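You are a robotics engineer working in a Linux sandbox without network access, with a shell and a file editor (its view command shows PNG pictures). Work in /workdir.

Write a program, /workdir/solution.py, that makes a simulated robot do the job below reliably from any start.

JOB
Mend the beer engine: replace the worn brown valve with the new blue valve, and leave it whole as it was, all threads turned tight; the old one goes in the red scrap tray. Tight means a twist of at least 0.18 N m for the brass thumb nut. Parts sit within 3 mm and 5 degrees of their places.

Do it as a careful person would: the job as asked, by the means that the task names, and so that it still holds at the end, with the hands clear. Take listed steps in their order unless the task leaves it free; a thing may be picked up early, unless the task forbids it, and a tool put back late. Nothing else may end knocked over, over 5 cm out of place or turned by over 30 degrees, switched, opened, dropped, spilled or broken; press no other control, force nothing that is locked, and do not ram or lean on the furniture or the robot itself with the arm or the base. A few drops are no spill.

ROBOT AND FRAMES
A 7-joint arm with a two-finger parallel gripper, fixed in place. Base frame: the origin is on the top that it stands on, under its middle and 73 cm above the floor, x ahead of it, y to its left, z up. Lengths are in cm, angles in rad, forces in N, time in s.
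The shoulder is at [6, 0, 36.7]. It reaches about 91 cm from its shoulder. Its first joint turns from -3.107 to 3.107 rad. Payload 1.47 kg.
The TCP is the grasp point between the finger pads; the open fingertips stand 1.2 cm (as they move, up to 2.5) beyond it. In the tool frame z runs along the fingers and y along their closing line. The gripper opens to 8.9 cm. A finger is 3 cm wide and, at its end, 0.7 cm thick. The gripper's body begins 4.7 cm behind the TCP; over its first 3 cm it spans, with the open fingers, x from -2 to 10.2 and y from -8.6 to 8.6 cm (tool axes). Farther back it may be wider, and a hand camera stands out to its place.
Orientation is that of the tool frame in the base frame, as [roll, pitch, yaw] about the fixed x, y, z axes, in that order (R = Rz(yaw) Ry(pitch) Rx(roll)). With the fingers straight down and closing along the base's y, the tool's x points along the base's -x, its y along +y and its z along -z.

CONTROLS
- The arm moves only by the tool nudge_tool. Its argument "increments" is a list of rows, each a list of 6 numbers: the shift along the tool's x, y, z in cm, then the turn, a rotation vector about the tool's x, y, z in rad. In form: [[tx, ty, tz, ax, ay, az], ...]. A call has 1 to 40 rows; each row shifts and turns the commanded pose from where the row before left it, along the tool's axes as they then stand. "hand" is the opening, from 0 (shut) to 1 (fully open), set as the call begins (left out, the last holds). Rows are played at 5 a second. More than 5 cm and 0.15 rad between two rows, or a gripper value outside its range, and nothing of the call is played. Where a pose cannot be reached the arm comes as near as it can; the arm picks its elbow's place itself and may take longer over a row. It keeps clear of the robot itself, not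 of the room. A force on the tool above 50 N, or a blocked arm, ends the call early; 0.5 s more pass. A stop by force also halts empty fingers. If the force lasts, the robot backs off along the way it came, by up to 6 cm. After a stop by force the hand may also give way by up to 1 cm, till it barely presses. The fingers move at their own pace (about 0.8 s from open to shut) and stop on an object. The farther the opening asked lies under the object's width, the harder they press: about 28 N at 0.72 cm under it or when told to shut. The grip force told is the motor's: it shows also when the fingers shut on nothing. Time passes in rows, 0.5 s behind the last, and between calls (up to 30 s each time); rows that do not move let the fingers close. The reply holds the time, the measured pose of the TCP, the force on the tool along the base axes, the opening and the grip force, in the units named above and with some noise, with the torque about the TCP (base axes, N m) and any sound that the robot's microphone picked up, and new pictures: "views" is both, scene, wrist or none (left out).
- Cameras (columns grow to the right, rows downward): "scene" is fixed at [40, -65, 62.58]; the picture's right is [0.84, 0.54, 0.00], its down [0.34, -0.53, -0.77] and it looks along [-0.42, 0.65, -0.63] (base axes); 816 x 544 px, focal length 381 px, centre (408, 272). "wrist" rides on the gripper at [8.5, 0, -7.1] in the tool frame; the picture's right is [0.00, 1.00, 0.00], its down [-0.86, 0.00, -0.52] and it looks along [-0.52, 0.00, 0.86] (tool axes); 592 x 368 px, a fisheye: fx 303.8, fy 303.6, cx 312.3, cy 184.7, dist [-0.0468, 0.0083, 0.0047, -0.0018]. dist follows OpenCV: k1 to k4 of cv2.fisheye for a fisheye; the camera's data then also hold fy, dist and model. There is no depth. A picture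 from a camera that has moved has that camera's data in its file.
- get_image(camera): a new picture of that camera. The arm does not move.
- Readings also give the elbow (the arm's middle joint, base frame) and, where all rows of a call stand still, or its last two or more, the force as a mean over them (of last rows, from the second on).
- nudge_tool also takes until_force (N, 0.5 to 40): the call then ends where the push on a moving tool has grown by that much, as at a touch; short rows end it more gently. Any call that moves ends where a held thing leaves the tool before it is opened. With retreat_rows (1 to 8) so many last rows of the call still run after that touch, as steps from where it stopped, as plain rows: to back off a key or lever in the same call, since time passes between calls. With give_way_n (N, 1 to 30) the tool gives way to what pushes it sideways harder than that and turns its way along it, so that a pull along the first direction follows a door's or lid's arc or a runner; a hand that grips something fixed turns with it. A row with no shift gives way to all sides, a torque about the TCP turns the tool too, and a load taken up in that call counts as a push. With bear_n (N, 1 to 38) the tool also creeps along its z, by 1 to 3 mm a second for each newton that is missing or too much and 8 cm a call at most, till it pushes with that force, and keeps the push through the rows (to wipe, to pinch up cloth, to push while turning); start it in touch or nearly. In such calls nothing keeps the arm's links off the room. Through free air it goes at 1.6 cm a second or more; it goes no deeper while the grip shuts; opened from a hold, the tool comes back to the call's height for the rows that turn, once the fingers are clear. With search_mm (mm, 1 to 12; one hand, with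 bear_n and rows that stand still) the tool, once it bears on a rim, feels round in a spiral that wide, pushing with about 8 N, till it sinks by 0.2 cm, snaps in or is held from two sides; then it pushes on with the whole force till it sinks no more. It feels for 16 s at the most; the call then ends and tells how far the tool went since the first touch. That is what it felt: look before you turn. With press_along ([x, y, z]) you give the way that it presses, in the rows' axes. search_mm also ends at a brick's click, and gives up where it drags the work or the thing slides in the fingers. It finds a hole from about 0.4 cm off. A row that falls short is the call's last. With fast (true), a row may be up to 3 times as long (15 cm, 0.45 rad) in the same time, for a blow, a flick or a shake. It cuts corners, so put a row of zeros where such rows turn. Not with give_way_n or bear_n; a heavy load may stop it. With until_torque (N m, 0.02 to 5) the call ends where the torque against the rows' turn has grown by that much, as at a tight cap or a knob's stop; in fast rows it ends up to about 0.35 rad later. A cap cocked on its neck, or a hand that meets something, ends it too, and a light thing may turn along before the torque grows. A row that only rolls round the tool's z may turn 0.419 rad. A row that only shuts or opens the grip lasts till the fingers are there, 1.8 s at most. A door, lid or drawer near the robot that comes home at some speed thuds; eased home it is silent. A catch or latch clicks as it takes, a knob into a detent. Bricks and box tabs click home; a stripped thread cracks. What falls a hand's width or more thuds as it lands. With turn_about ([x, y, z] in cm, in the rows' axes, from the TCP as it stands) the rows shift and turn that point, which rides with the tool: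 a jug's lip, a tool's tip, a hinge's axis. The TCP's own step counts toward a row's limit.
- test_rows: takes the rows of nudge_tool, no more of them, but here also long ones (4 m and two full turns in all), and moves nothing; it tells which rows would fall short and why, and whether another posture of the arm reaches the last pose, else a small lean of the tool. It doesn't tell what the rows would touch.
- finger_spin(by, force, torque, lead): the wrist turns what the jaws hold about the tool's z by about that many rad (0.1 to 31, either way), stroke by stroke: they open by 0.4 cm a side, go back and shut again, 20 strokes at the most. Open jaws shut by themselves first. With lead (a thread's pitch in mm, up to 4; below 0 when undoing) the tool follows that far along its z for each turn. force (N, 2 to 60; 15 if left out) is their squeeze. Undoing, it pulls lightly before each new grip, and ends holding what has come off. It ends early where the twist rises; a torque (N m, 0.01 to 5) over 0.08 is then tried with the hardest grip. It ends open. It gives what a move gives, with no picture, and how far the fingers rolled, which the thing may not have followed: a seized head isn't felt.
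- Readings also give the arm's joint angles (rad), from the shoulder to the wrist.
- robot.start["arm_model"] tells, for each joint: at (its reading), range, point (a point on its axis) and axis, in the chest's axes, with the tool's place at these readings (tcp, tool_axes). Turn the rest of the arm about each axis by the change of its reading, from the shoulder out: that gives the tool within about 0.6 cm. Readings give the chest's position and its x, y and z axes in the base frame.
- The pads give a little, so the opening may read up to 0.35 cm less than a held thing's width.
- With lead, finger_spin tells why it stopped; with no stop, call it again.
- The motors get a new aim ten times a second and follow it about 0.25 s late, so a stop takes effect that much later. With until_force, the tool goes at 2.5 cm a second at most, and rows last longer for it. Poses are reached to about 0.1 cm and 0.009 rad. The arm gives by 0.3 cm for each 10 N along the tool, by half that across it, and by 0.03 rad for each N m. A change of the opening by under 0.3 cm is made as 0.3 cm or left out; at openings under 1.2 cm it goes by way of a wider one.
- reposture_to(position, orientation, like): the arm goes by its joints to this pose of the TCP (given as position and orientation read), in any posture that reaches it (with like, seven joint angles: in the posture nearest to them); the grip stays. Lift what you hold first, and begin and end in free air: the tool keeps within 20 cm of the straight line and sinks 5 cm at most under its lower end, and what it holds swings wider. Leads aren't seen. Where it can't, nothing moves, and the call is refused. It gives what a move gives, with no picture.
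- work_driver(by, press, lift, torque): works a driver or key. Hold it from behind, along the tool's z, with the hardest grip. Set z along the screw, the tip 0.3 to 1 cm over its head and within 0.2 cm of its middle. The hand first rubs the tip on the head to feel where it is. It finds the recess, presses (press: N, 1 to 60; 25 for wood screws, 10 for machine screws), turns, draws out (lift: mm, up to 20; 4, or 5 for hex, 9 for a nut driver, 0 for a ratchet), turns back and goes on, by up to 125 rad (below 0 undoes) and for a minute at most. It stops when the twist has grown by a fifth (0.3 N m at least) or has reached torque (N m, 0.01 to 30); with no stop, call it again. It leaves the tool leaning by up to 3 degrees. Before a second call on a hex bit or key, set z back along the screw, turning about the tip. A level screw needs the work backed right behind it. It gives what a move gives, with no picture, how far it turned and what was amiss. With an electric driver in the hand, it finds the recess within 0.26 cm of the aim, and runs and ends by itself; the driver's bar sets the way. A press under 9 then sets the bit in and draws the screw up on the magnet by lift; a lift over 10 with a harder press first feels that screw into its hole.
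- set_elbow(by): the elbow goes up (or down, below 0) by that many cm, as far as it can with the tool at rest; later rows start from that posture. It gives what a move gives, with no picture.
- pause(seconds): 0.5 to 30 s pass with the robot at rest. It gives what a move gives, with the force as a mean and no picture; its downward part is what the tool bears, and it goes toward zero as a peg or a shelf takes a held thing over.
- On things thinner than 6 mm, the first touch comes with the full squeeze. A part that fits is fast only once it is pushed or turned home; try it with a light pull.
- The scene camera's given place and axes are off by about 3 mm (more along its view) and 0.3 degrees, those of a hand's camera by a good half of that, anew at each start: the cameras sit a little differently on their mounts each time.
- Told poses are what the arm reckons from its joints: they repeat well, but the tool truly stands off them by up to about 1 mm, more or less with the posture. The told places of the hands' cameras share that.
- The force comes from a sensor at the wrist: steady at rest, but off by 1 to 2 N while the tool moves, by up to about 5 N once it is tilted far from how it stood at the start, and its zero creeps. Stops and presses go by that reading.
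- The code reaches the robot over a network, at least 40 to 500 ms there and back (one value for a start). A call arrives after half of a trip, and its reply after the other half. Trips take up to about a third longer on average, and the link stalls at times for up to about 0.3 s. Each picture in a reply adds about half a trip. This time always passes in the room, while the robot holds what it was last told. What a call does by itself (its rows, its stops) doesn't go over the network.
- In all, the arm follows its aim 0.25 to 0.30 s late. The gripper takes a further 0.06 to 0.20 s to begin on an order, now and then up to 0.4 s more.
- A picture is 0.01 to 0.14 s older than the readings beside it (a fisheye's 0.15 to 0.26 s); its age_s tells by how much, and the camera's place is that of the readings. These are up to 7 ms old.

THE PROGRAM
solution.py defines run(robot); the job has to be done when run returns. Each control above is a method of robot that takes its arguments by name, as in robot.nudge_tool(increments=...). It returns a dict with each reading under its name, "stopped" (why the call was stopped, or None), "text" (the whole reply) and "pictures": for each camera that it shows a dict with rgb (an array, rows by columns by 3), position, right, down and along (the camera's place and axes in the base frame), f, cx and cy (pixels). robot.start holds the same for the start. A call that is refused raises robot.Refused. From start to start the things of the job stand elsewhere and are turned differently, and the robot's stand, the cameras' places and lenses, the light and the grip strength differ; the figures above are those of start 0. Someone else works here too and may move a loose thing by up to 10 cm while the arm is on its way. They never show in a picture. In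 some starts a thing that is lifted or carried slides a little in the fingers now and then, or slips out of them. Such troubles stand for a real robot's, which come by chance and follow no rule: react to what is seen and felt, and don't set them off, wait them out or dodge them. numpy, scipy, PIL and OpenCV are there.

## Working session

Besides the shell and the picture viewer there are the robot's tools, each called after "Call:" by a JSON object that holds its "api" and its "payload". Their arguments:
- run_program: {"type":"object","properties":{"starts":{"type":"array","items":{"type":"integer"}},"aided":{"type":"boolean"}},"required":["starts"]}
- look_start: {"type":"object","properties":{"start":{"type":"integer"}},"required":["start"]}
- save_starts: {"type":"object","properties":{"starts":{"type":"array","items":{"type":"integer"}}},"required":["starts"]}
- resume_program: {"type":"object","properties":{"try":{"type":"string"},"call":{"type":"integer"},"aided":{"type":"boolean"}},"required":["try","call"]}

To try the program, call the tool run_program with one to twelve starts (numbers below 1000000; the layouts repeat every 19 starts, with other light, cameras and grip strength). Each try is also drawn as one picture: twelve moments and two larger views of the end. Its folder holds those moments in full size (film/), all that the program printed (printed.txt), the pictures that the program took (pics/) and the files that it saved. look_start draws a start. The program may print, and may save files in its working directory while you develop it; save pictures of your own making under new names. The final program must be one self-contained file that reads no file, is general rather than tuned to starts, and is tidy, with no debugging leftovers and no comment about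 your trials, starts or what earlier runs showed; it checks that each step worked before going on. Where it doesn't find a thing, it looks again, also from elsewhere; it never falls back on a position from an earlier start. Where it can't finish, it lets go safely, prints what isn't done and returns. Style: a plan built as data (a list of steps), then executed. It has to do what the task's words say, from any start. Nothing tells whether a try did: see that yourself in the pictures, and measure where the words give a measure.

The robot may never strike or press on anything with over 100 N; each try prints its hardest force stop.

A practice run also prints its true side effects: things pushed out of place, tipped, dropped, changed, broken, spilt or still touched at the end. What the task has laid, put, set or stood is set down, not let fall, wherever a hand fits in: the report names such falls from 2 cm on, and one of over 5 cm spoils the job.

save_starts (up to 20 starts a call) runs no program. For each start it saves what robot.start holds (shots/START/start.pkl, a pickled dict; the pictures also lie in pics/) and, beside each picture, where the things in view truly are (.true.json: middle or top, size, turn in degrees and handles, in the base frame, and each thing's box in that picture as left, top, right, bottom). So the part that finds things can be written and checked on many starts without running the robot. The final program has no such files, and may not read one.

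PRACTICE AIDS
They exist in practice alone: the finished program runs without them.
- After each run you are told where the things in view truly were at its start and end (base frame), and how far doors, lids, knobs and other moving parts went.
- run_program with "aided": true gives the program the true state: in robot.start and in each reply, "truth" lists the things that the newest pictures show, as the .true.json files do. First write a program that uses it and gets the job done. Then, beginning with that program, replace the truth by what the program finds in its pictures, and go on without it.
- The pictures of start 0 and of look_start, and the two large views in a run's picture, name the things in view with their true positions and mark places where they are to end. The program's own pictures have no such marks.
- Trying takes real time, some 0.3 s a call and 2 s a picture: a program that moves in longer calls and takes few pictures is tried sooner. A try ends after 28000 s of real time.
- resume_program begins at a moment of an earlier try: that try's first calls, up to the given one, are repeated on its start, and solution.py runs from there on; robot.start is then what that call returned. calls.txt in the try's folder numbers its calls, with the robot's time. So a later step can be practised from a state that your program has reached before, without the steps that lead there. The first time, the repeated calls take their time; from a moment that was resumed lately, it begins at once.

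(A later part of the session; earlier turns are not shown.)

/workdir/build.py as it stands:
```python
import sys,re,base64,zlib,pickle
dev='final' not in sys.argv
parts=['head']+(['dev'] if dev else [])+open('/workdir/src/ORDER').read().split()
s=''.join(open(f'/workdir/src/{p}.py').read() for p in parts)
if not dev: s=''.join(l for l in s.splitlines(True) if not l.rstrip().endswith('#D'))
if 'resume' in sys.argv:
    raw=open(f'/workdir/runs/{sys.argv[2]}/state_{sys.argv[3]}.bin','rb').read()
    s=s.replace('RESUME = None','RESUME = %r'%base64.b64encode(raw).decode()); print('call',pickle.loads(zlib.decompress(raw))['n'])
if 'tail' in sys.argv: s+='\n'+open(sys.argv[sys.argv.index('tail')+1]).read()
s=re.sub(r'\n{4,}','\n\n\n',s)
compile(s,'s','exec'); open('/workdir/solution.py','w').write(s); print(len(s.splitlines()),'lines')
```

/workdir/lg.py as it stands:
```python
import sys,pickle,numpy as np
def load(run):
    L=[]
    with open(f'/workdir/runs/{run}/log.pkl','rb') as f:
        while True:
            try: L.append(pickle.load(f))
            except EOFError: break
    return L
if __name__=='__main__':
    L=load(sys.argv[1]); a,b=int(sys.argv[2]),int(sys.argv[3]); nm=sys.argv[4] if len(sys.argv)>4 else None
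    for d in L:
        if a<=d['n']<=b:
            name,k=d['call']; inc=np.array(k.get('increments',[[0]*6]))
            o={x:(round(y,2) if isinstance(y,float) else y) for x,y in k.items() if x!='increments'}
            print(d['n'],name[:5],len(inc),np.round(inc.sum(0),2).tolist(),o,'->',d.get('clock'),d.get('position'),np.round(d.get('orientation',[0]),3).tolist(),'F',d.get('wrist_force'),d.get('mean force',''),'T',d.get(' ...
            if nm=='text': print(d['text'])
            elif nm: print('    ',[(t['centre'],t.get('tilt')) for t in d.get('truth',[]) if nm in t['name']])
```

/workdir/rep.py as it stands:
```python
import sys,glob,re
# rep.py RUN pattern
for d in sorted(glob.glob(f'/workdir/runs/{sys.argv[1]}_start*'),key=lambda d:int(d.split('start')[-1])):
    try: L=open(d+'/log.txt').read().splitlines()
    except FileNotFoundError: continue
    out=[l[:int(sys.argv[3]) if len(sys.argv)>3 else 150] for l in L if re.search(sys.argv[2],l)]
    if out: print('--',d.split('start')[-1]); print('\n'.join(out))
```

```bash
cd /workdir && cat src/head.py src/arm.py src/dev.py
```

```text
"""Mend the beer engine: take it apart, change the valve, and build it up again.

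Lengths are in cm, angles in rad, forces in N. Places are in the robot's base frame, whose z = 0 is
the bench top. The engine's own frame has its origin under the barrel and x along the tie rods.
"""
from contextlib import suppress
from dataclasses import dataclass, replace
from functools import cache, cached_property
from itertools import product

import cv2
import numpy as np
from scipy import ndimage
from scipy.optimize import least_squares
from scipy.spatial import KDTree
from scipy.spatial.transform import Rotation

UP = np.array([0.0, 0.0, 1.0])

BASE = (10.0, 6.0, 0.6)         # the engine's base: half length, half width, top
ROD_X = 4.6                     # the tie rods stand this far from the engine's middle
ROD_TOP = 12.8
BLOCK_TOP = 2.2                 # of the block that the barrel stands on
NUT_TOP = 12.9
NUT_RESTS = 12.0                # height of the foot of a nut that lies loose on its thread
PITCH = 0.1                     # of the tie rods' thread
LEAFLET_WIDTH = 42.0
LEAFLET_LEAN = 0.44             # it leans back by at least this much
SHOULDER = np.array([6.0, 0.0, 0.0])
STAND = (-13.5, 14.0, -13.2, 21.6, 10.0)    # the robot's own stand: from x, to x, from y, to y, top
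MAST = np.array([-10.0, 17.0, 0.0])         # on the stand


class Trouble(Exception):
    """A step that cannot be finished."""


def wrap(angle):
    return (angle + np.pi) % (2 * np.pi) - np.pi


def heading(angle):
    """Level unit vector(s) at this angle from the x axis."""
    return np.stack([np.cos(angle), np.sin(angle), np.zeros_like(angle, dtype=float)], -1)


def bearing(vector):
    return float(np.arctan2(vector[1], vector[0]))


def turn(vector):
    return Rotation.from_rotvec(vector).as_matrix()


def unit(vectors):
    return vectors / np.maximum(np.linalg.norm(vectors, axis=-1, keepdims=True), 1e-9)


def at_height(place, z):
    return np.array([place[0], place[1], z], float)


def apart(a, b):
    """Level distance between two places."""
    return float(np.hypot(a[0] - b[0], a[1] - b[1]))


def lattice(centre, half, step, z=0.0):
    """A level square grid of points, indexed [x, y]."""
    ticks = np.arange(-round(half / step), round(half / step) + 1) * step
    x, y = np.meshgrid(centre[0] + ticks, centre[1] + ticks, indexing="ij")
    return np.stack([x, y, np.full_like(x, z)], -1)


# ---------------------------------------------------------------- the arm

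FULL_OPENING = 8.89
PAD_MIDDLE = 1.5                # the pads bear this far beyond the TCP
WRIST = 24.7                    # the wrist's middle lies this far behind the TCP
SLIGHT_LEAN = 0.35              # up to this lean the arm keeps its usual posture
WRIST_SWING = 2.6               # the camera's side may point this far off straight outward


def tool_axes(yaw, lean=0.0):
    """Fingers down with the camera's side toward `yaw`; a lean tips the wrist toward that side."""
    x, z = np.cos(lean) * heading(yaw) - np.sin(lean) * UP, -np.sin(lean) * heading(yaw) - np.cos(lean) * UP
    return np.column_stack([x, np.cross(z, x), z])


def outward(place):
    return bearing(place[:2] - SHOULDER[:2])


def wrist_at(place, axes):
    return place - WRIST * axes[:, 2]


def within_reach(place, axes):
    """Whether the wrist stays clear of the arm's own shoulder and of the end of its roll."""
    wrist = wrist_at(place, axes)
    return 23.0 < apart(wrist, SHOULDER) < 66.0 and abs(wrap(bearing(axes[:, 0]) - outward(wrist))) < WRIST_SWING


def fingertips(opening):
    """How far beyond the TCP the fingers end."""
    return np.interp(opening, [2.8, 5.6, 8.9], [2.53, 2.2, 1.2])


def hand_blocks(opening):
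    """The hand as blocks that reach back along the tool: (least x, greatest x, half width, foremost z)."""
    tip, jaw = fingertips(opening), opening / 2
    return [(-1.5, 1.5, jaw + 1.2, tip), (-1.7, 1.7, jaw + 2.9, tip - 2.6), (-2.0, 2.0, 6.0 + 0.3 * opening, -2.3),
            (-2.0, 3.8, 5.3, -4.3), (-5.6, 0.0, 1.9, -8.0), (3.7, 8.5, 1.5, -8.8), (7.0, 10.9, 1.5, -6.4),
            (-5.0, 5.0, 5.0, -12.0)]


def nearby(points, place, axes):
    return points[np.abs(points[:, :2] - place[:2]).max(1) < 15 + 18 * np.hypot(*axes[2, :2])]


def gap_to(points, blocks):
    """The least gap between points in the tool's axes and blocks that ride with it."""
    (x, y, z), (x0, x1, width, front) = points.T[..., None], np.array(blocks).T
    return float(np.maximum(np.maximum(x0 - x, x - x1), np.maximum(np.abs(y) - width, z - front)).min(initial=5.0))


def clearance(points, place, axes, blocks):
    """The least gap between the points of things and the blocks as the tool comes straight down to a pose."""
    points = nearby(points, place, axes)
    if abs(axes[2, 0]) > 0.05:
        points = np.concatenate([points[points[:, 2] > drop] - drop * UP for drop in range(0, 14, 2)])
    return gap_to((points - place) @ axes, blocks)


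def hang(axes, blocks):
    """How far the blocks reach down below the TCP."""
    x0, x1, width, front = np.array(blocks).T
    down = -axes[2]
    return float((np.maximum(x0 * down[0], x1 * down[0]) + width * abs(down[1]) + front * down[2]).max())


def headroom(points, place, axes, blocks, gap):
    """The least height of the TCP over a place that leaves a gap between the blocks and the points or the bench."""
    x, y, z = ((nearby(points, place, axes) - at_height(place, 0)) @ axes).T[..., None]
    x0, x1, width, front = np.array(blocks).T
    sin, cos = -axes[2, 0] or 1e-9, -axes[2, 2]
    enters, leaves = np.sort([(x0 - gap - x) / sin, (x1 + gap - x) / sin], axis=0)
    leaves = np.minimum(leaves, (front + gap - z) / cos)
    return float(leaves[(np.abs(y) < width + gap) & (enters < leaves)].max(initial=hang(axes, blocks) + gap))


def path_through(stations, step):
    """Poses along a way through stations, each [reach, azimuth, height, the tool's swing off outward, lean]."""
    path = []
    for start, end in zip(stations, stations[1:]):
        change = end - start
        length = np.linalg.norm([change[0], change[1] * max(start[0], end[0]), change[2]])
        count = int(max(length / step, np.hypot(change[1] + change[3], change[4]) / 0.13)) + 1
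        path += [(SHOULDER + reach * heading(azimuth) + z * UP, tool_axes(azimuth + swing, lean))
                 for reach, azimuth, z, swing, lean in np.linspace(start, end, count + 1)[1:]]
    return path


class Arm:
    """Moves the tool between poses. Rows carry on from the commanded pose, so that is kept as the aim."""

    def __init__(self, robot):
        self.robot, self.reading = robot, robot.start
        self.opening = self.width
        self.mount = np.zeros(6)
        self.aim, self.aim_axes = self.place, self.axes

    place = property(lambda self: np.array(self.reading["position"], float))
    axes = property(lambda self: Rotation.from_euler("xyz", self.reading["orientation"]).as_matrix())
    yaw = property(lambda self: bearing(self.aim_axes[:, 0]))
    lean = property(lambda self: float(np.arcsin(-self.aim_axes[2, 0])))
    width = property(lambda self: self.reading["width"])
    force = property(lambda self: np.array(self.reading.get("mean force", self.reading["wrist_force"]), float))
    twist = property(lambda self: self.reading["ft_torque"][2])

    def rows_for(self, path):
        """The rows that lead along a path of (place, axes), and the pose that they end at once they are rounded."""
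        rows, place, axes = [], self.aim, self.aim_axes
        for next_place, next_axes in path:
            shift = np.round(axes.T @ (next_place - place), 2)
            spin = np.round(Rotation.from_matrix(axes.T @ next_axes).as_rotvec(), 3)
            rows.append([*shift.tolist(), *spin.tolist()])
            place, axes = place + axes @ shift, axes @ turn(spin)
        return rows, place, axes

    def can_reach(self, over, place, axes):
        """Asks the robot whether the tool can go across to over a pose, and down to it."""
        path = path_through([self.station(), self.station(over, bearing(axes[:, 0]))], 5.0)[::-3][::-1]
        rows = self.rows_for(path + [(over, axes), (place, axes)])[0]
        return "every row is in reach" in self.robot.test_rows(increments=rows)["text"]

    def can_lean(self, place, axes):
        """Whether the tool can come down to a pose that is within reach; only a steep lean is in doubt."""
        return abs(np.arcsin(axes[2, 0])) < SLIGHT_LEAN or self.can_reach(place + 8 * UP, place, axes)

    def follow(self, path, rest=0, **options):
        """Plays a path of (place, axes). False if a force, a twist or the arm's reach cut it short."""
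        path = path + [path[-1] if path else (self.aim, self.aim_axes)] * rest
        while path:
            rows, place, axes = self.rows_for(path[:40])
            self.reading = self.robot.nudge_tool(increments=rows, **options)
            if self.reading["stopped"] or "out of reach" in self.reading["text"]:
                self.aim, self.aim_axes = self.place, self.axes
                return False
            self.aim, self.aim_axes, path = place, axes, path[40:]
        return True

    def line(self, place, axes=None, step=3.0, rest=0, **options):
        spin = Rotation.from_matrix(self.aim_axes.T @ (self.aim_axes if axes is None else axes)).as_rotvec()
        count = int(max(np.linalg.norm(place - self.aim) / step, np.linalg.norm(spin) / 0.14)) + 1
        return self.follow([(self.aim + (place - self.aim) * s, self.aim_axes @ turn(spin * s))
                            for s in np.arange(1, count + 1) / count], rest, **options)

    def to_height(self, z, step=3.0, **options):
        """Straight up or down. False if it was stopped on the way."""
        aim, axes = self.aim, self.aim_axes
        arrived = self.line(at_height(aim, z), step=step, **options)
        if not arrived and self.reading["stopped"]:
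            self.aim, self.aim_axes = at_height(aim, self.place[2]), axes
        return arrived

    def level(self):
        """Takes out a sideways tilt, so that the jaws close level."""
        return abs(self.aim_axes[2, 1]) < 0.04 or self.line(self.aim, tool_axes(self.yaw, self.lean))

    def station(self, place=None, yaw=0.0, lean=0.0):
        """The aim as a station; or a pose as one that is reached without passing the end of the wrist's roll."""
        azimuth = outward(self.aim)
        if place is None:
            roll = self.reading["joint angles"][6]
            return np.array([apart(self.aim, SHOULDER), azimuth, self.aim[2],
                             wrap(self.yaw - azimuth + roll) - roll, self.lean])
        return np.array([apart(place, SHOULDER), azimuth + wrap(outward(place) - azimuth), place[2],
                         wrap(yaw - outward(place)), lean])

    def swing_to(self, swing):
        """How far the tool has to roll to point this far off outward."""
        return swing - self.station()[3]

    def go_round(self, place, yaw, lean=0.0, **options):
        """Moves round the arm's base to a pose."""
        return self.follow(path_through([self.station(), self.station(place, yaw, lean)], 3.0), **options)

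    def roll(self, angle, rise=0.0, step=0.41, **options):
        """Turns the upright tool about its own axis, anticlockwise from above."""
        aim, yaw, count = self.aim, self.yaw, int(abs(angle) / step) + 1
        arrived = self.follow([(aim + rise * s * UP, tool_axes(yaw + angle * s))
                               for s in np.arange(1, count + 1) / count], **options)
        if not arrived:
            self.aim, self.aim_axes = at_height(aim, self.place[2]), tool_axes(self.yaw)
        return arrived

    def settle(self, place, axes=None, play=0.025):
        """Goes to a pose and works off what the joints' friction leaves over."""
        axes = self.aim_axes if axes is None else axes
        if not self.line(place, axes, rest=1):
            return False
        for _ in range(4):
            miss, tilt = place - self.place, Rotation.from_matrix(axes @ self.axes.T)
            if np.linalg.norm(miss) < play and tilt.magnitude() < play / 8:
                break
            if not self.line(self.aim + miss, tilt.as_matrix() @ self.aim_axes, rest=1):
                return False
        self.aim, self.aim_axes = place, axes
        return True

    def jaws(self, opening):
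        """Opens or shuts the fingers and waits until they stand."""
        self.opening = opening
        self.follow([], 1, hand=min(opening / FULL_OPENING, 1.0))
        for _ in range(4):
            before = self.width
            if abs(before - opening) < 0.2 or self.reading["grasp_force"] > 10:
                break
            self.follow([], 1)
            if abs(self.width - before) < 0.05:
                break

    def untwist(self):
        """Brings back an elbow that has wandered sideways, or a wrist that has flipped over."""
        joints = self.reading["joint angles"]
        twisted = abs(joints[2]) > 0.25 or abs(joints[4]) > 1.5
        if twisted and apart(self.aim, SHOULDER) > 24 and abs(self.lean) < SLIGHT_LEAN:
            azimuth = outward(self.aim)
            like = [azimuth, joints[1], 0.0, joints[3], 0.0, abs(joints[5]), float(wrap(azimuth - self.yaw))]
            orientation = Rotation.from_matrix(self.aim_axes).as_euler("xyz").tolist()
            with suppress(self.robot.Refused):
                self.reading = self.robot.reposture_to(position=self.aim.tolist(), orientation=orientation, like=like)

    def look(self):
        return View(self.robot.get_image(camera="wrist")["pictures"]["wrist"], self.mount)


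import pickle, time
STATE = {'n': 0, 'clock': 0, 'truth': [], 'last': None}
def fmt(a):
    if isinstance(a, (list, tuple)): return '(' + ' '.join(fmt(x) for x in a) + ')'
    if isinstance(a, np.ndarray): return '[' + ' '.join('%.2f' % x if abs(x) > 0.02 or x == 0 else '%.3f' % x for x in a.ravel()) + ']'
    if isinstance(a, float): return '%.2f' % a
    return str(a)
def note(*a):
    with open('log.txt', 'a') as f: f.write('%d %.0fs ' % (STATE['n'], STATE['clock']) + ' '.join(fmt(x) for x in a) + '\n')
NAMES = {'near nut': 'brass thumb nut', 'far nut': 'brass thumb nut', 'barrel': 'clear barrel', 'old valve': 'worn brown valve', 'new valve': 'blue valve', 'tray': 'red scrap tray'}
def true_thing(name, near):
    ts = [t for t in STATE['truth'] if t['name'] == NAMES.get(name, name)]
    return min(ts, key=lambda t: np.linalg.norm(np.array(t['centre']) - near[:3])) if ts else None
def truth(name, pose):
    t = true_thing(name, pose)
    return 'T(%.2f %.2f z%.1f t%s y%s)' % (t['centre'][0] - pose[0], t['centre'][1] - pose[1], t['foot_top_z'][0], t.get('tilt'), t['yaw']) if t else ''
def truth_in_hand(name):
    r = STATE['last']; p = np.array(r['position']); t = true_thing(name, p)
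    if not t: return ''
    R = Rotation.from_euler('xyz', r['orientation']).as_matrix()
    return 'H' + fmt((np.array([*t['centre'][:2], t['foot_top_z'][0]]) - p) @ R) + 't%s' % t.get('tilt')
class Logged:
    def __init__(s, robot):
        s.r = robot; s.start = robot.start; s.Refused = robot.Refused; STATE['truth'] = robot.start.get('truth', []); STATE['last'] = robot.start; s.prev = {}
    def __getattr__(s, name):
        def call(**k):
            r = getattr(s.r, name)(**k); STATE['n'] += 1
            if 'position' in r: STATE['last'] = r; STATE['clock'] = r['clock']
            if r.get('truth'):
                STATE['truth'] = r['truth']
            d = {x: y for x, y in r.items() if x != 'pictures'}; d['call'] = (name, k); d['n'] = STATE['n']
            with open('log.pkl', 'ab') as f: pickle.dump(d, f)
            for l in r['text'].split('\n'):
                if 'heard' in l or ('reach' in l and name != 'test_rows') or (r.get('stopped') and l.startswith('stopped') and not any(u in k for u in ('until_force', 'until_torque'))): note('!!', l[:150])
            return r
        return call

RESUME = None
def save_state(job, index):
    import zlib
    b = job.bench and {k: v for k, v in vars(job.bench).items() if k not in ('cells',)}
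    if b: b['room'], b['inland'] = (np.round(np.minimum(b[k], 12) * 8).astype(np.uint8) for k in ('room', 'inland')); b['fixtures'] = b['fixtures'].astype(np.float32)
    plain = {k: v for k, v in vars(job).items() if k not in ('robot', 'arm', 'bench', 'things', 'views', 'hold')}
    d = dict(n=STATE['n'], index=index, plain=plain, bench=b, mount=job.arm.mount, aim=(job.arm.aim, job.arm.aim_axes),
             things={n: ([k for k, v in globals().items() if v is t.kind][0], {a: b for a, b in vars(t).items() if a not in ('name', 'kind')}) for n, t in job.things.items()})
    open('state_%d.bin' % index, 'wb').write(zlib.compress(pickle.dumps(d)))
def load_state(job):
    import zlib, base64
    if RESUME is None: return 0
    d = pickle.loads(zlib.decompress(base64.b64decode(RESUME)))
    vars(job).update(d['plain']); job.arm.mount = d['mount']; job.arm.aim, job.arm.aim_axes = d['aim']; STATE['n'] = d['n']
    job.things = {n: Thing(n, globals()[k], **rest) for n, (k, rest) in d['things'].items()}
    b = job.bench = Bench.__new__(Bench); vars(b).update(d['bench']); b.cells = lattice([0, 0], b.HALF, b.CELL)
    b.room, b.inland = b.room / 8, b.inland / 8
    return d['index']
```

```bash
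cd /workdir && python3 build.py && python3 lint.py; df -h /workdir | tail -1; du -sh runs | tail -1
```

```text
2014 lines
unused top ['time']
undefined in save_state {'zlib'}
undefined in load_state {'zlib', 'base64'}
/dev/vda        252G  2.6G   79G   4% /
877M	runs
```

Call:
{"api": "run_program", "payload": {"starts": [108,112,118,113,50,51,52,53,54,55,56,57], "aided": true}}

```text
start 108: the program ran to its end; ended at 1316 s after 852 calls; force stops 0; side effects: none; picture: runs/035_start108/film.png
truly, at the start (base frame, cm): blue valve middle [15.3, 36.4, 1.2], turned 161.0 degrees; clear barrel middle [20.7, 28.8, 6.2], turned 45.0 degrees; piston middle [20.7, 28.8, 8.7], turned 45.0 degrees; top plate middle [20.7, 28.8, 11.4], turned 45.0 degrees; brass thumb nut middle [17.5, 25.5, 12.1], turned 45.0 degrees; brass thumb nut middle [24.0, 32.0, 12.1], turned 45.0 degrees; scrap tray top [38.0, 51.1, 0.4], turned 45.0 degrees; leaflet middle [3.1, 43.2, 13.3], turned 46.0 degrees
truly, at the end (base frame, cm): clear barrel middle [20.8, 28.7, 6.2], turned 45.0 degrees; piston middle [20.8, 28.7, 8.7], turned 45.0 degrees; top plate middle [20.8, 28.7, 11.4], turned 45.0 degrees; brass thumb nut middle [17.5, 25.5, 12.2], turned -122.0 degrees; brass thumb nut middle [24.0, 32.0, 12.2], turned -102.0 degrees; worn brown valve middle [38.1, 51.1, 1.6], turned 31.0 degrees; scrap tray top [38.0, 51.1, 0.4], turned 45.0 degrees; leaflet middle [3.1, 43.2, 13.3], turned 46.0 degrees; red scrap tray middle [38.0, 51.1, 1.4], turned 45.0 degrees
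The beer engine is mended.

start 112: the program ran to its end; ended at 1488 s after 980 calls; force stops 0; side effects: none; picture: runs/035_start112/film.png
truly, at the start (base frame, cm): blue valve middle [14.3, 34.4, 1.2], turned 29.0 degrees; clear barrel middle [20.7, 28.8, 6.2], turned 45.0 degrees; piston middle [20.7, 28.8, 8.7], turned 45.0 degrees; top plate middle [20.7, 28.8, 11.4], turned 45.0 degrees; brass thumb nut middle [17.5, 25.5, 12.1], turned 45.0 degrees; brass thumb nut middle [24.0, 32.0, 12.1], turned 45.0 degrees; scrap tray top [38.0, 51.1, 0.4], turned 45.0 degrees; leaflet middle [4.5, 43.7, 13.3], turned 46.0 degrees
truly, at the end (base frame, cm): clear barrel middle [20.8, 28.8, 6.2], turned 42.0 degrees; piston middle [20.8, 28.8, 8.7], turned 45.0 degrees; top plate middle [20.8, 28.7, 11.4], turned 45.0 degrees; brass thumb nut middle [17.5, 25.5, 12.2], turned 46.0 degrees; brass thumb nut middle [24.0, 32.0, 12.2], turned -97.0 degrees; worn brown valve middle [38.3, 51.4, 1.6], turned 34.0 degrees; scrap tray top [38.0, 51.1, 0.4], turned 45.0 degrees; leaflet middle [4.5, 43.7, 13.3], turned 46.0 degrees; red scrap tray middle [38.0, 51.1, 1.4], turned 45.0 degrees
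Trying again: the near nut slipped out of the fingers.
Trying again: the near nut slipped out of the fingers.
The beer engine is mended.

start 118: the program ran to its end; ended at 1601 s after 1063 calls; force stops 1, the hardest at 81 N; side effects: none; picture: runs/035_start118/film.png
truly, at the start (base frame, cm): blue valve middle [51.0, 2.3, 1.2], turned -24.0 degrees; clear barrel middle [35.0, 5.7, 6.2], turned 0.0 degrees; piston middle [35.0, 5.7, 8.7], turned 0.0 degrees; top plate middle [35.0, 5.7, 11.4], turned 0.0 degrees; brass thumb nut middle [30.4, 5.7, 12.1], turned 0.0 degrees; brass thumb nut middle [39.6, 5.7, 12.1], turned 0.0 degrees; scrap tray top [63.0, 9.2, 0.4], turned 0.0 degrees; leaflet middle [41.8, 30.6, 13.3], turned -1.0 degrees
truly, at the end (base frame, cm): clear barrel middle [35.1, 5.7, 6.2], turned 60.0 degrees; piston middle [35.1, 5.7, 8.7], turned -1.0 degrees; top plate middle [35.1, 5.6, 11.4], turned 0.0 degrees; brass thumb nut middle [30.4, 5.7, 12.2], turned -173.0 degrees; brass thumb nut middle [39.6, 5.7, 12.2], turned -31.0 degrees; worn brown valve middle [63.0, 9.1, 1.6], turned -11.0 degrees; scrap tray top [63.0, 9.2, 0.4], turned 0.0 degrees; leaflet middle [41.8, 30.6, 13.3], turned -1.0 degrees; red scrap tray middle [63.0, 9.2, 1.4], turned 0.0 degrees
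Trying again: the far nut slipped out of the fingers.
Trying again: the far nut slipped out of the fingers.
Trying again: the far nut slipped out of the fingers.
The beer engine is mended.

start 113: the program ran to its end; ended at 1361 s after 935 calls; force stops 0; side effects: none; picture: runs/035_start113/film.png
truly, at the start (base frame, cm): blue valve middle [39.8, -28.0, 1.2], turned -70.0 degrees; clear barrel middle [21.7, -20.7, 6.2], turned -45.0 degrees; piston middle [21.7, -20.7, 8.7], turned -45.0 degrees; top plate middle [21.7, -20.7, 11.4], turned -45.0 degrees; brass thumb nut middle [18.5, -17.5, 12.1], turned -45.0 degrees; brass thumb nut middle [25.0, -24.0, 12.1], turned -45.0 degrees; scrap tray top [35.6, -39.4, 0.4], turned 83.0 degrees; red scrap tray middle [35.6, -39.4, 1.4], turned 83.0 degrees; leaflet middle [42.5, -8.1, 13.3], turned -44.0 degrees
truly, at the end (base frame, cm): clear barrel middle [21.8, -20.7, 6.2], turned -15.0 degrees; piston middle [21.8, -20.7, 8.7], turned -45.0 degrees; top plate middle [21.7, -20.7, 11.4], turned -45.0 degrees; brass thumb nut middle [18.5, -17.5, 12.2], turned 147.0 degrees; brass thumb nut middle [25.0, -24.0, 12.2], turned -177.0 degrees; worn brown valve middle [35.6, -39.5, 1.6], turned -21.0 degrees; scrap tray top [35.6, -39.4, 0.4], turned 83.0 degrees; leaflet middle [42.5, -8.1, 13.3], turned -44.0 degrees; red scrap tray middle [35.6, -39.4, 1.4], turned 83.0 degrees
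The beer engine is mended.

start 50: the program ran to its end; ended at 1523 s after 1002 calls; force stops 0; side effects: none; picture: runs/035_start50/film.png
truly, at the start (base frame, cm): blue valve middle [23.7, -21.0, 1.2], turned -73.0 degrees; clear barrel middle [24.3, -35.0, 6.2], turned 90.0 degrees; piston middle [24.3, -35.0, 8.7], turned 90.0 degrees; top plate middle [24.3, -35.0, 11.4], turned 90.0 degrees; brass thumb nut middle [24.3, -39.6, 12.1], turned 90.0 degrees; brass thumb nut middle [24.3, -30.4, 12.1], turned 90.0 degrees; scrap tray top [25.6, -9.2, 0.4], turned 106.0 degrees; red scrap tray middle [25.6, -9.2, 1.4], turned 106.0 degrees
truly, at the end (base frame, cm): clear barrel middle [24.3, -35.1, 6.2], turned 78.0 degrees; piston middle [24.3, -35.0, 8.7], turned 92.0 degrees; top plate middle [24.3, -35.1, 11.4], turned 90.0 degrees; brass thumb nut middle [24.3, -39.6, 12.2], turned -66.0 degrees; brass thumb nut middle [24.3, -30.4, 12.1], turned -109.0 degrees; worn brown valve middle [26.5, -11.5, 1.6], turned 92.0 degrees; scrap tray top [25.6, -9.2, 0.4], turned 106.0 degrees; leaflet middle [2.6, -35.6, 13.3], turned 87.0 degrees; red scrap tray middle [25.6, -9.2, 1.4], turned 106.0 degrees
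truly, parts that move: orange gas valve turns from 0 (shut) to 90 (open) degrees: 0 at the start, 0 to 0 on the way, 0 at the end
Trying again: the near nut slipped out of the fingers.
Trying again: the barrel slipped out of the fingers.
The beer engine is mended.

start 51: the program ran to its end; ended at 1265 s after 869 calls; force stops 0; side effects: none; picture: runs/035_start51/film.png
truly, at the start (base frame, cm): blue valve middle [15.3, 36.4, 1.2], turned 161.0 degrees; clear barrel middle [20.7, 28.8, 6.2], turned 45.0 degrees; piston middle [20.7, 28.8, 8.7], turned 45.0 degrees; top plate middle [20.7, 28.8, 11.4], turned 45.0 degrees; brass thumb nut middle [17.5, 25.5, 12.1], turned 45.0 degrees; brass thumb nut middle [24.0, 32.0, 12.1], turned 45.0 degrees; scrap tray top [38.0, 51.1, 0.4], turned 45.0 degrees
truly, at the end (base frame, cm): clear barrel middle [20.8, 28.8, 6.2], turned 45.0 degrees; piston middle [20.7, 28.8, 8.7], turned 44.0 degrees; top plate middle [20.7, 28.8, 11.4], turned 45.0 degrees; brass thumb nut middle [17.5, 25.5, 12.2], turned -130.0 degrees; brass thumb nut middle [24.0, 32.0, 12.2], turned -102.0 degrees; worn brown valve middle [38.1, 51.2, 1.6], turned 31.0 degrees; scrap tray top [38.0, 51.1, 0.4], turned 45.0 degrees; leaflet middle [3.1, 43.2, 13.3], turned 46.0 degrees; red scrap tray middle [38.0, 51.1, 1.4], turned 45.0 degrees
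The beer engine is mended.

start 52: the program ran to its end; ended at 1278 s after 808 calls; force stops 0; side effects: none; picture: runs/035_start52/film.png
truly, at the start (base frame, cm): blue valve middle [32.1, -35.6, 1.2], turned 45.0 degrees; clear barrel middle [28.8, -20.7, 6.2], turned -45.0 degrees; piston middle [28.8, -20.7, 8.7], turned -45.0 degrees; top plate middle [28.8, -20.7, 11.4], turned -45.0 degrees; brass thumb nut middle [25.5, -17.5, 12.1], turned -45.0 degrees; brass thumb nut middle [32.0, -24.0, 12.1], turned -45.0 degrees; scrap tray top [51.1, -38.0, 0.4], turned -45.0 degrees; leaflet middle [45.7, -4.5, 13.3], turned -41.0 degrees; red scrap tray middle [51.1, -38.0, 1.4], turned -45.0 degrees
truly, at the end (base frame, cm): clear barrel middle [28.9, -20.8, 6.2], turned -45.0 degrees; piston middle [28.8, -20.7, 8.7], turned -45.0 degrees; top plate middle [28.8, -20.7, 11.4], turned -45.0 degrees; brass thumb nut middle [25.5, -17.5, 12.2], turned 151.0 degrees; brass thumb nut middle [32.0, -24.0, 12.2], turned 168.0 degrees; worn brown valve middle [51.1, -38.1, 1.6], turned -59.0 degrees; scrap tray top [51.1, -38.0, 0.4], turned -45.0 degrees; leaflet middle [45.7, -4.5, 13.3], turned -41.0 degrees; red scrap tray middle [51.1, -38.0, 1.4], turned -45.0 degrees
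The beer engine is mended.

start 53: the program ran to its end; ended at 1505 s after 947 calls; force stops 0; side effects: none; picture: runs/035_start53/film.png
truly, at the start (base frame, cm): blue valve middle [14.5, -43.0, 1.2], turned 42.0 degrees; clear barrel middle [5.7, -35.0, 6.2], turned -90.0 degrees; piston middle [5.7, -35.0, 8.7], turned -90.0 degrees; top plate middle [5.7, -35.0, 11.4], turned -90.0 degrees; brass thumb nut middle [5.7, -30.4, 12.1], turned -90.0 degrees; brass thumb nut middle [5.7, -39.6, 12.1], turned -90.0 degrees; scrap tray top [10.2, -55.2, 0.4], turned 22.0 degrees; leaflet middle [30.0, -34.5, 13.3], turned -89.0 degrees
truly, at the end (base frame, cm): clear barrel middle [5.8, -34.9, 6.2], turned -93.0 degrees; piston middle [5.8, -34.9, 8.7], turned -93.0 degrees; top plate middle [5.8, -35.0, 11.4], turned -90.0 degrees; brass thumb nut middle [5.7, -30.4, 12.2], turned -168.0 degrees; brass thumb nut middle [5.7, -39.6, 12.2], turned 121.0 degrees; worn brown valve middle [10.3, -55.5, 1.6], turned -80.0 degrees; scrap tray top [10.2, -55.2, 0.4], turned 22.0 degrees; leaflet middle [30.0, -34.5, 13.3], turned -89.0 degrees; red scrap tray middle [10.2, -55.2, 1.4], turned 22.0 degrees
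Trying again: the top plate slipped out of the fingers.
The beer engine is mended.

start 54: the program ran to its end; ended at 1547 s after 877 calls; force stops 0; side effects: none; picture: runs/035_start54/film.png
truly, at the start (base frame, cm): blue valve middle [33.6, 35.1, 1.2], turned 108.0 degrees; clear barrel middle [20.7, 28.8, 6.2], turned 45.0 degrees; piston middle [20.7, 28.8, 8.7], turned 45.0 degrees; top plate middle [20.7, 28.8, 11.4], turned 45.0 degrees; brass thumb nut middle [17.5, 25.5, 12.1], turned 45.0 degrees; brass thumb nut middle [24.0, 32.0, 12.1], turned 45.0 degrees; scrap tray top [38.7, 46.5, 0.4], turned -106.0 degrees; red scrap tray middle [38.7, 46.5, 1.4], turned -106.0 degrees
truly, at the end (base frame, cm): clear barrel middle [20.8, 28.8, 6.2], turned 46.0 degrees; piston middle [20.8, 28.8, 8.7], turned 47.0 degrees; top plate middle [20.7, 28.8, 11.4], turned 45.0 degrees; brass thumb nut middle [17.5, 25.5, 12.1], turned -128.0 degrees; brass thumb nut middle [24.0, 32.0, 12.1], turned -132.0 degrees; worn brown valve middle [38.7, 46.7, 1.6], turned 60.0 degrees; scrap tray top [38.7, 46.5, 0.4], turned -106.0 degrees; leaflet middle [5.2, 43.8, 13.3], turned 49.0 degrees; red scrap tray middle [38.7, 46.5, 1.4], turned -106.0 degrees
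The beer engine is mended.

start 55: the program ran to its end; ended at 1354 s after 929 calls; force stops 0; side effects: none; picture: runs/035_start55/film.png
truly, at the start (base frame, cm): blue valve middle [14.3, 34.4, 1.2], turned 29.0 degrees; clear barrel middle [20.7, 28.8, 6.2], turned 45.0 degrees; piston middle [20.7, 28.8, 8.7], turned 45.0 degrees; top plate middle [20.7, 28.8, 11.4], turned 45.0 degrees; brass thumb nut middle [17.5, 25.5, 12.1], turned 45.0 degrees; brass thumb nut middle [24.0, 32.0, 12.1], turned 45.0 degrees; scrap tray top [38.0, 51.1, 0.4], turned 45.0 degrees
truly, at the end (base frame, cm): clear barrel middle [20.8, 28.8, 6.2], turned 47.0 degrees; piston middle [20.7, 28.8, 8.7], turned 45.0 degrees; top plate middle [20.7, 28.8, 11.4], turned 45.0 degrees; brass thumb nut middle [17.5, 25.5, 12.1], turned -136.0 degrees; brass thumb nut middle [24.0, 32.0, 12.2], turned -24.0 degrees; worn brown valve middle [38.1, 51.0, 1.6], turned 31.0 degrees; scrap tray top [38.0, 51.1, 0.4], turned 45.0 degrees; leaflet middle [4.5, 43.7, 13.3], turned 46.0 degrees; red scrap tray middle [38.0, 51.1, 1.4], turned 45.0 degrees
Trying again: the far nut slipped out of the fingers.
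The beer engine is mended.

start 56: the program ran to its end; ended at 1277 s after 892 calls; force stops 0; side effects: none; picture: runs/035_start56/film.png
truly, at the start (base frame, cm): blue valve middle [39.8, -28.0, 1.2], turned -70.0 degrees; clear barrel middle [21.7, -20.7, 6.2], turned -45.0 degrees; piston middle [21.7, -20.7, 8.7], turned -45.0 degrees; top plate middle [21.7, -20.7, 11.4], turned -45.0 degrees; brass thumb nut middle [18.5, -17.5, 12.1], turned -45.0 degrees; brass thumb nut middle [25.0, -24.0, 12.1], turned -45.0 degrees; scrap tray top [35.6, -39.4, 0.4], turned 83.0 degrees; leaflet middle [42.5, -8.1, 13.3], turned -44.0 degrees; red scrap tray middle [35.6, -39.4, 1.4], turned 83.0 degrees
truly, at the end (base frame, cm): clear barrel middle [21.9, -20.8, 6.2], turned -45.0 degrees; piston middle [21.8, -20.8, 8.7], turned -45.0 degrees; top plate middle [21.7, -20.8, 11.4], turned -45.0 degrees; brass thumb nut middle [18.5, -17.5, 12.2], turned 147.0 degrees; brass thumb nut middle [25.0, -24.0, 12.2], turned 172.0 degrees; worn brown valve middle [36.0, -39.5, 1.6], turned -21.0 degrees; scrap tray top [35.6, -39.4, 0.4], turned 83.0 degrees; leaflet middle [42.5, -8.1, 13.3], turned -44.0 degrees; red scrap tray middle [35.6, -39.4, 1.4], turned 83.0 degrees
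The beer engine is mended.

start 57: the program ran to its end; ended at 1419 s after 874 calls; force stops 0; side effects: none; picture: runs/035_start57/film.png
truly, at the start (base frame, cm): blue valve middle [4.4, -20.5, 1.2], turned -26.0 degrees; clear barrel middle [5.7, -35.0, 6.2], turned -90.0 degrees; piston middle [5.7, -35.0, 8.7], turned -90.0 degrees; top plate middle [5.7, -35.0, 11.4], turned -90.0 degrees; brass thumb nut middle [5.7, -30.4, 12.1], turned -90.0 degrees; brass thumb nut middle [5.7, -39.6, 12.1], turned -90.0 degrees; scrap tray top [4.9, -52.2, 0.4], turned -2.0 degrees; leaflet middle [29.4, -42.2, 13.3], turned -88.0 degrees
truly, at the end (base frame, cm): clear barrel middle [5.7, -35.1, 6.2], turned -90.0 degrees; piston middle [5.8, -35.0, 8.7], turned -90.0 degrees; top plate middle [5.7, -35.0, 11.4], turned -90.0 degrees; brass thumb nut middle [5.7, -30.4, 12.2], turned 105.0 degrees; brass thumb nut middle [5.7, -39.6, 12.2], turned 124.0 degrees; worn brown valve middle [5.0, -52.3, 1.6], turned -106.0 degrees; scrap tray top [4.9, -52.2, 0.4], turned -2.0 degrees; leaflet middle [29.4, -42.2, 13.3], turned -88.0 degrees; red scrap tray middle [4.9, -52.2, 1.4], turned -2.0 degrees
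The beer engine is mended.
```

```bash
cd /workdir; python3 rep.py 035 'TROUBLE|GIVE|!!|still' 200
```

```text
-- 50
87 170s !! stopped in row 25: the held thing left the tool; the commanded pose is now the measured one
88 172s TROUBLE the near nut slipped out of the fingers
381 636s !! stopped in row 8: the held thing left the tool; the commanded pose is now the measured one
382 638s TROUBLE the barrel slipped out of the fingers
510 829s still barrel ([24.37 -35.07 2.20 -1.57 0.00 0.00] 0.61) T(-0.04 0.07 z2.2 t180 y78.0)
573 912s still piston ([24.27 -35.00 2.90 -1.57 0.00 0.00] 0.60) T(-0.06 -0.05 z2.9 t0 y92.0)
-- 51
387 612s still barrel ([20.77 28.73 2.20 0.78 0.00 0.00] 0.54) T(-0.05 0.06 z2.2 t0 y45.0)
432 670s still piston ([20.69 28.77 2.90 0.78 0.00 0.00] 0.75) T(0.02 0.04 z2.9 t0 y44.0)
-- 52
394 651s still barrel ([28.84 -20.73 2.20 -0.79 0.00 0.00] 0.67) T(0.06 -0.00 z2.2 t0 y-45.0)
439 714s still piston ([28.78 -20.72 2.90 -0.79 0.00 0.00] 0.73) T(0.15 -0.08 z2.9 t0 y-45.0)
-- 53
191 351s TROUBLE the top plate slipped out of the fingers
455 747s still barrel ([5.76 -34.89 2.20 -1.57 0.00 0.00] 0.66) T(-0.06 -0.03 z2.2 t0 y-95.0)
513 824s still piston ([5.79 -34.78 2.90 -1.57 0.00 0.00] 0.73) T(0.00 -0.11 z2.9 t0 y-93.0)
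-- 54
408 754s still barrel ([20.70 28.71 2.20 0.78 0.00 0.00] 0.62) T(0.07 -0.03 z2.2 t0 y46.0)
470 851s still piston ([20.77 28.69 2.90 0.78 0.00 0.00] 0.74) T(0.04 0.13 z2.9 t0 y47.0)
-- 55
401 620s still barrel ([20.77 28.75 2.20 0.79 0.00 0.00] 0.52) T(-0.00 0.07 z2.2 t0 y48.0)
487 721s still piston ([20.67 28.68 2.90 0.79 0.00 0.00] 0.73) T(0.02 0.08 z2.9 t0 y45.0)
563 829s !! stopped in row 13: the held thing left the tool; the commanded pose is now the measured one
564 831s TROUBLE the far nut slipped out of the fingers
-- 56
390 601s still barrel ([21.66 -20.72 2.20 -0.79 0.00 0.00] 0.57) T(-0.04 0.01 z2.2 t0 y-45.0)
509 735s still piston ([21.85 -20.70 2.90 -0.79 0.00 0.00] 0.72) T(0.04 -0.10 z2.9 t0 y-45.0)
-- 57
438 736s still barrel ([5.73 -35.04 2.20 -1.57 0.00 0.00] 0.48) T(0.05 0.07 z2.2 t0 y-90.0)
486 803s still piston ([5.73 -35.01 2.90 -1.57 0.00 0.00] 0.75) T(0.06 -0.06 z2.9 t0 y-90.0)
-- 108
411 664s still barrel ([20.72 28.80 2.20 0.79 0.00 0.00] 0.62) T(-0.02 0.03 z2.2 t0 y45.0)
454 722s still piston ([20.74 28.67 2.90 0.79 0.00 0.00] 0.73) T(0.05 0.05 z2.9 t0 y45.0)
-- 112
90 164s !! stopped in row 22: the held thing left the tool; the commanded pose is now the measured one
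91 165s TROUBLE the near nut slipped out of the fingers
466 748s still barrel ([20.73 28.82 2.20 0.79 0.00 0.00] 0.51) T(-0.06 -0.05 z2.2 t0 y41.0)
524 818s still piston ([20.71 28.87 2.90 0.79 0.00 0.00] 0.67) T(0.07 0.03 z2.9 t0 y45.0)
673 1073s !! stopped in row 9: the held thing left the tool; the commanded pose is now the measured one
674 1074s TROUBLE the near nut slipped out of the fingers
-- 113
417 637s still barrel ([21.66 -20.66 2.20 -0.79 0.00 0.00] 0.69) T(0.04 -0.04 z2.2 t0 y-15.0)
471 702s still piston ([21.78 -20.67 2.90 -0.79 0.00 0.00] 0.75) T(0.02 -0.03 z2.9 t0 y-45.0)
-- 118
164 294s !! stopped in row 19: the held thing left the tool; the commanded pose is now the measured one
165 295s TROUBLE the far nut slipped out of the fingers
416 635s still barrel ([35.04 5.72 2.20 0.000 0.00 0.00] 0.55) T(-0.04 -0.02 z2.2 t0 y60.0)
483 712s still piston ([35.12 5.74 2.90 0.000 0.00 0.00] 0.70) T(0.06 -0.05 z2.9 t0 y-1.0)
582 871s !! stopped in row 2: the held thing left the tool; the commanded pose is now the measured one
583 872s TROUBLE the far nut slipped out of the fingers
707 1092s !! stopped in row 14: the held thing left the tool; the commanded pose is now the measured one
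708 1094s TROUBLE the far nut slipped out of the fingers
810 1276s !! stopped: the force on the tool passed its limit at 81 N (the readings are from after the stop); the commanded pose is now the measured one
```

```bash
cd /workdir && awk '$1>=690 && $1<=850' runs/035_start118/log.txt | cut -c1-220; python3 lg.py 035_start118 800 815 2>&1 | cut -c1-330
```

```text
697 1064s checked ((0.93 [47.54 14.04 0.02 0.00 0.018 -0.018])) T(-0.03 -0.03 z0.0 t0 y108.0)
697 1064s grip far nut 1.79 0.37 0.00
698 1064s any far nut -2.50 w 2.76 down [0.00 0.00 -1.00] [12.51 8.33 2.53] 0
706 1086s lay [7.00 10.50 0.003] [-1.22 -0.000 0.004] 1.00
706 1086s carry 15 [2.80 2.96 2.96 2.96 2.00]
707 1092s !! stopped in row 14: the held thing left the tool; the commanded pose is now the measured one
708 1094s TROUBLE the far nut slipped out of the fingers
721 1113s guess far nut 0.93 [43.98 14.98 0.08 0.00 -0.08 -0.07] T(-0.12 0.06 z0.0 t0 y101.0)
732 1131s checked ((0.93 [43.84 15.10 -0.014 0.00 0.019 -0.005])) T(-0.04 0.01 z0.0 t0 y101.0)
732 1131s grip far nut 5.09 -1.78 0.00
738 1148s see far nut [43.83 15.11 0.00 0.00 0.00 0.00] 0.91 moved [-0.008 0.02] T(-0.03 -0.01 z0.0 t0 y101.0)
745 1155s see far nut [43.82 15.11 0.00 0.00 0.00 0.00] 0.88 moved [-0.014 -0.004] T(-0.02 -0.01 z0.0 t0 y101.0)
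751 1161s hold far nut [-0.010 0.00 2.69] -0.00 seen [-0.13 -0.000 2.80] w 2.81 H[0.013 -0.04 2.69]t0
751 1161s carry 44 [3.41 7.41 7.41 7.41 3.41 2.60 2.00 2.00 2.00 2.00 5.41 9.64 12.24 13.64 14.80]
756 1176s track far nut slid [0.02 0.02 -0.05] 0.95 H[0.05 0.02 2.70]t0
765 1187s enter far nut [0.00 0.00] [0.05 -0.005] [39.60 5.69 12.22 2.47 0.003 0.001] [0.40 0.10 -0.90] False T(-0.00 0.01 z12.2 t0 y-38.0)
766 1189s rests [39.67 5.69 12.01 2.47 0.005 0.000] [0.10 0.20 -0.50] T(-0.07 0.01 z12.0 t0 y-38.0)
767 1192s on 0 True [1.90 0.50 -4.60] 0.05 [39.65 5.71 14.60] T(-0.03 -0.01 z11.9 t0 y59.0)
772 1203s on 1 True [0.20 0.10 -0.30] 0.02 [39.63 5.71 14.53] T(-0.03 -0.01 z11.9 t0 y155.0)
779 1216s on 2 True [0.30 -0.10 -0.30] 0.02 [39.63 5.72 14.49] T(-0.03 -0.01 z11.8 t0 y-108.0)
780 1218s tug True 0.00 [0.50 0.20 -0.50]
786 1229s on 3 True [0.40 -0.30 -0.30] 0.03 [39.61 5.68 14.34] T(-0.03 -0.01 z11.7 t0 y-13.0)
791 1238s on 4 True [0.00 0.00 -0.40] 0.05 [39.60 5.68 14.32] T(-0.03 -0.01 z11.6 t0 y83.0)
796 1249s on 5 True [0.10 -0.40 -0.40] 0.00 [39.62 5.68 14.25] T(-0.03 -0.01 z11.6 t0 y-180.0)
801 1261s on 6 True [0.30 0.40 -0.50] -0.01 [39.62 5.70 14.14] T(-0.03 -0.01 z11.5 t0 y-81.0)
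806 1272s on 7 True [0.40 0.00 0.40] 0.05 [39.63 5.69 14.08] T(-0.03 -0.01 z11.4 t0 y15.0)
808 1274s == 14 run_on near nut
808 1274s grip near nut 2.19 -0.86 0.00
810 1276s !! stopped: the force on the tool passed its limit at 81 N (the readings are from after the stop); the commanded pose is now the measured one
819 1291s see near nut [35.05 -5.48 0.00 -1.05 0.00 0.00] 0.92 moved [0.000 0.012] T(-0.05 -0.02 z0.0 t0 y7.0)
827 1299s see near nut [35.03 -5.50 0.00 -1.05 0.00 0.00] 0.88 moved [-0.018 -0.02] T(-0.03 -0.00 z0.0 t0 y7.0)
834 1305s hold near nut [0.05 -0.00 2.71] -0.00 seen [-0.06 -0.017 2.80] w 2.76 H[0.05 0.03 2.71]t0
834 1305s carry 29 [3.39 7.39 10.39 12.22 13.40 13.40 14.60 15.22 15.22 15.22]
838 1317s track near nut slid [0.018 0.02 -0.02] 0.92 H[0.10 0.05 2.75]t0
847 1328s enter near nut [0.00 0.00] [0.015 0.014] [30.41 5.73 12.15 2.53 0.000 -0.003] [0.70 -0.60 -1.00] False T(-0.01 -0.03 z12.1 t1 y-147.0)
848 1329s rests [30.44 5.67 11.98 2.53 0.001 -0.001] [0.30 -0.20 -0.30] T(-0.04 0.03 z12.0 t0 y-147.0)
849 1333s on 0 True [-0.40 0.30 -0.30] 0.02 [30.45 5.73 14.59] T(-0.02 0.01 z11.9 t0 y-50.0)
800 nudge 1 [0.0, 0.0, 0.0, 0.0, 0.0, 0.0] {'hand': 0.28} -> 1255.8 [39.62, 5.67, 14.25] [-3.14, -0.003, 2.468] F [0.0, 0.0, -0.4] [-0.07, -0.16, -0.05] T [0.02, 0.05, 0.01] w 2.76 18.2 
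801 nudge 16 [0.0, 0.0, 0.07, 0.0, 0.0, 4.6] {'until_torque': 0.12} -> 1260.8 [39.62, 5.7, 14.14] [3.139, -0.002, -2.131] F [0.3, 0.4, -0.5]  T [0.03, -0.01, -0.01] w 2.72 17.7 
802 nudge 1 [0.0, 0.0, 0.0, 0.0, 0.0, 0.0] {'hand': 0.39} -> 1261.8 [39.62, 5.7, 14.13] [3.139, -0.004, -2.131] F [0.3, 0.1, -0.5] [0.17, 0.07, -0.39] T [0.0, 0.06, 0.02] w 3.56 0.0 
803 nudge 12 [0.0, 0.0, 0.0, 0.0, 0.0, -4.6] {} -> 1264.8 [39.6, 5.72, 14.14] [-3.14, 0.0, 2.471] F [0.3, 0.3, -0.6]  T [-0.04, 0.06, 0.02] w 3.56 0.1 
804 nudge 2 [0.0, 0.0, 0.0, 0.0, 0.0, 0.0] {} -> 1265.8 [39.65, 5.7, 14.15] [-3.14, 0.002, 2.466] F [0.3, 0.1, -0.3] [0.17, 0.14, -0.35] T [0.0, 0.05, 0.02] w 3.56 0.1 
805 nudge 1 [0.0, 0.0, 0.0, 0.0, 0.0, 0.0] {'hand': 0.28} -> 1267.2 [39.63, 5.68, 14.14] [-3.138, 0.002, 2.466] F [-0.2, 0.0, -0.1] [-0.05, -0.02, -0.05] T [-0.03, 0.04, 0.03] w 2.72 18.5 
806 nudge 16 [0.0, 0.0, 0.07, 0.0, 0.0, 4.6] {'until_torque': 0.12} -> 1271.5 [39.63, 5.69, 14.08] [3.14, 0.0, -2.135] F [0.4, 0.0, 0.4]  T [0.0, 0.04, 0.05] w 2.72 18.3 
807 nudge 1 [0.0, 0.0, 0.0, 0.0, 0.0, 0.0] {'hand': 0.43} -> 1272.7 [39.63, 5.7, 14.07] [3.14, 0.0, -2.135] F [0.3, 0.1, -0.3] [0.36, -0.02, -0.24] T [-0.02, 0.05, 0.03] w 3.84 0.1 
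808 nudge 2 [0.0, 0.0, -3.3, 0.0, 0.0, 0.0] {} -> 1273.7 [39.61, 5.72, 17.4] [-3.141, 0.002, -2.135] F [0.2, 0.3, -0.5]  T [-0.03, 0.02, 0.03] w 3.84 0.0 
809 nudge 1 [0.0, 0.0, -1.6, 0.0, 0.0, 0.0] {} -> 1274.5 [39.65, 5.69, 19.08] [-3.141, 0.002, -2.135] F [0.4, 0.3, -0.2]  T [-0.04, 0.07, 0.02] w 3.84 0.0 
810 repos 1 [0, 0, 0, 0, 0, 0] {'position': [39.63185056915634, 5.707100342955621, 18.997524437243563], 'orientation': [3.1415926535897927, 0.0, -2.1319079249378237], 'like': [0.16809207506216603, 0.316, 0.0, 2.667, 0.0, 0.696, 2.2999999999999936]} -> 1276.2 [41.3, 4.33, 15.51] [-3.087, -0.07, -1.677] F [-1.1, -0.7, 3.9]  T [0.0
811 nudge 9 [10.61, 3.26, 0.0, 0.0, 0.0, -1.08] {'hand': 0.43} -> 1278.6 [42.05, -7.72, 16.53] [3.099, -0.094, -0.588] F [-0.4, 0.3, 0.1]  T [-0.01, -0.06, 0.03] w 3.76 0.0 
812 nudge 1 [0.0, 0.0, 0.0, 0.0, 0.0, 0.0] {} -> 1279.4 [42.05, -7.7, 16.53] [3.098, -0.096, -0.59] F [0.0, -0.1, -0.4] [-0.04, -0.15, -0.4] T [0.01, -0.01, 0.02] w 3.76 0.1 
813 nudge 14 [0.0, 0.0, 13.5, 0.0, 0.0, 0.0] {'until_force': 4} -> 1285.4 [42.82, -8.84, 3.13] [3.1, -0.096, -0.59] F [0.0, -0.1, -0.2]  T [0.01, 0.0, 0.02] w 3.76 0.0 
814 nudge 2 [0.0, 0.0, 0.0, 0.0, 0.0, 0.0] {} -> 1286.4 [42.8, -8.83, 3.12] [3.1, -0.096, -0.59] F [0.0, -0.1, -0.3] [0.03, -0.09, -0.27] T [0.01, -0.01, 0.02] w 3.76 0.2 
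815 nudge 5 [-5.86, 6.06, -2.18, 0.02, -0.1, 0.45] {} -> 1288.0 [34.23, -9.02, 5.07] [-3.14, 0.0, -1.047] F [0.1, 0.1, -0.3]  T [0.0, 0.03, 0.02] w 3.76 0.0 
```

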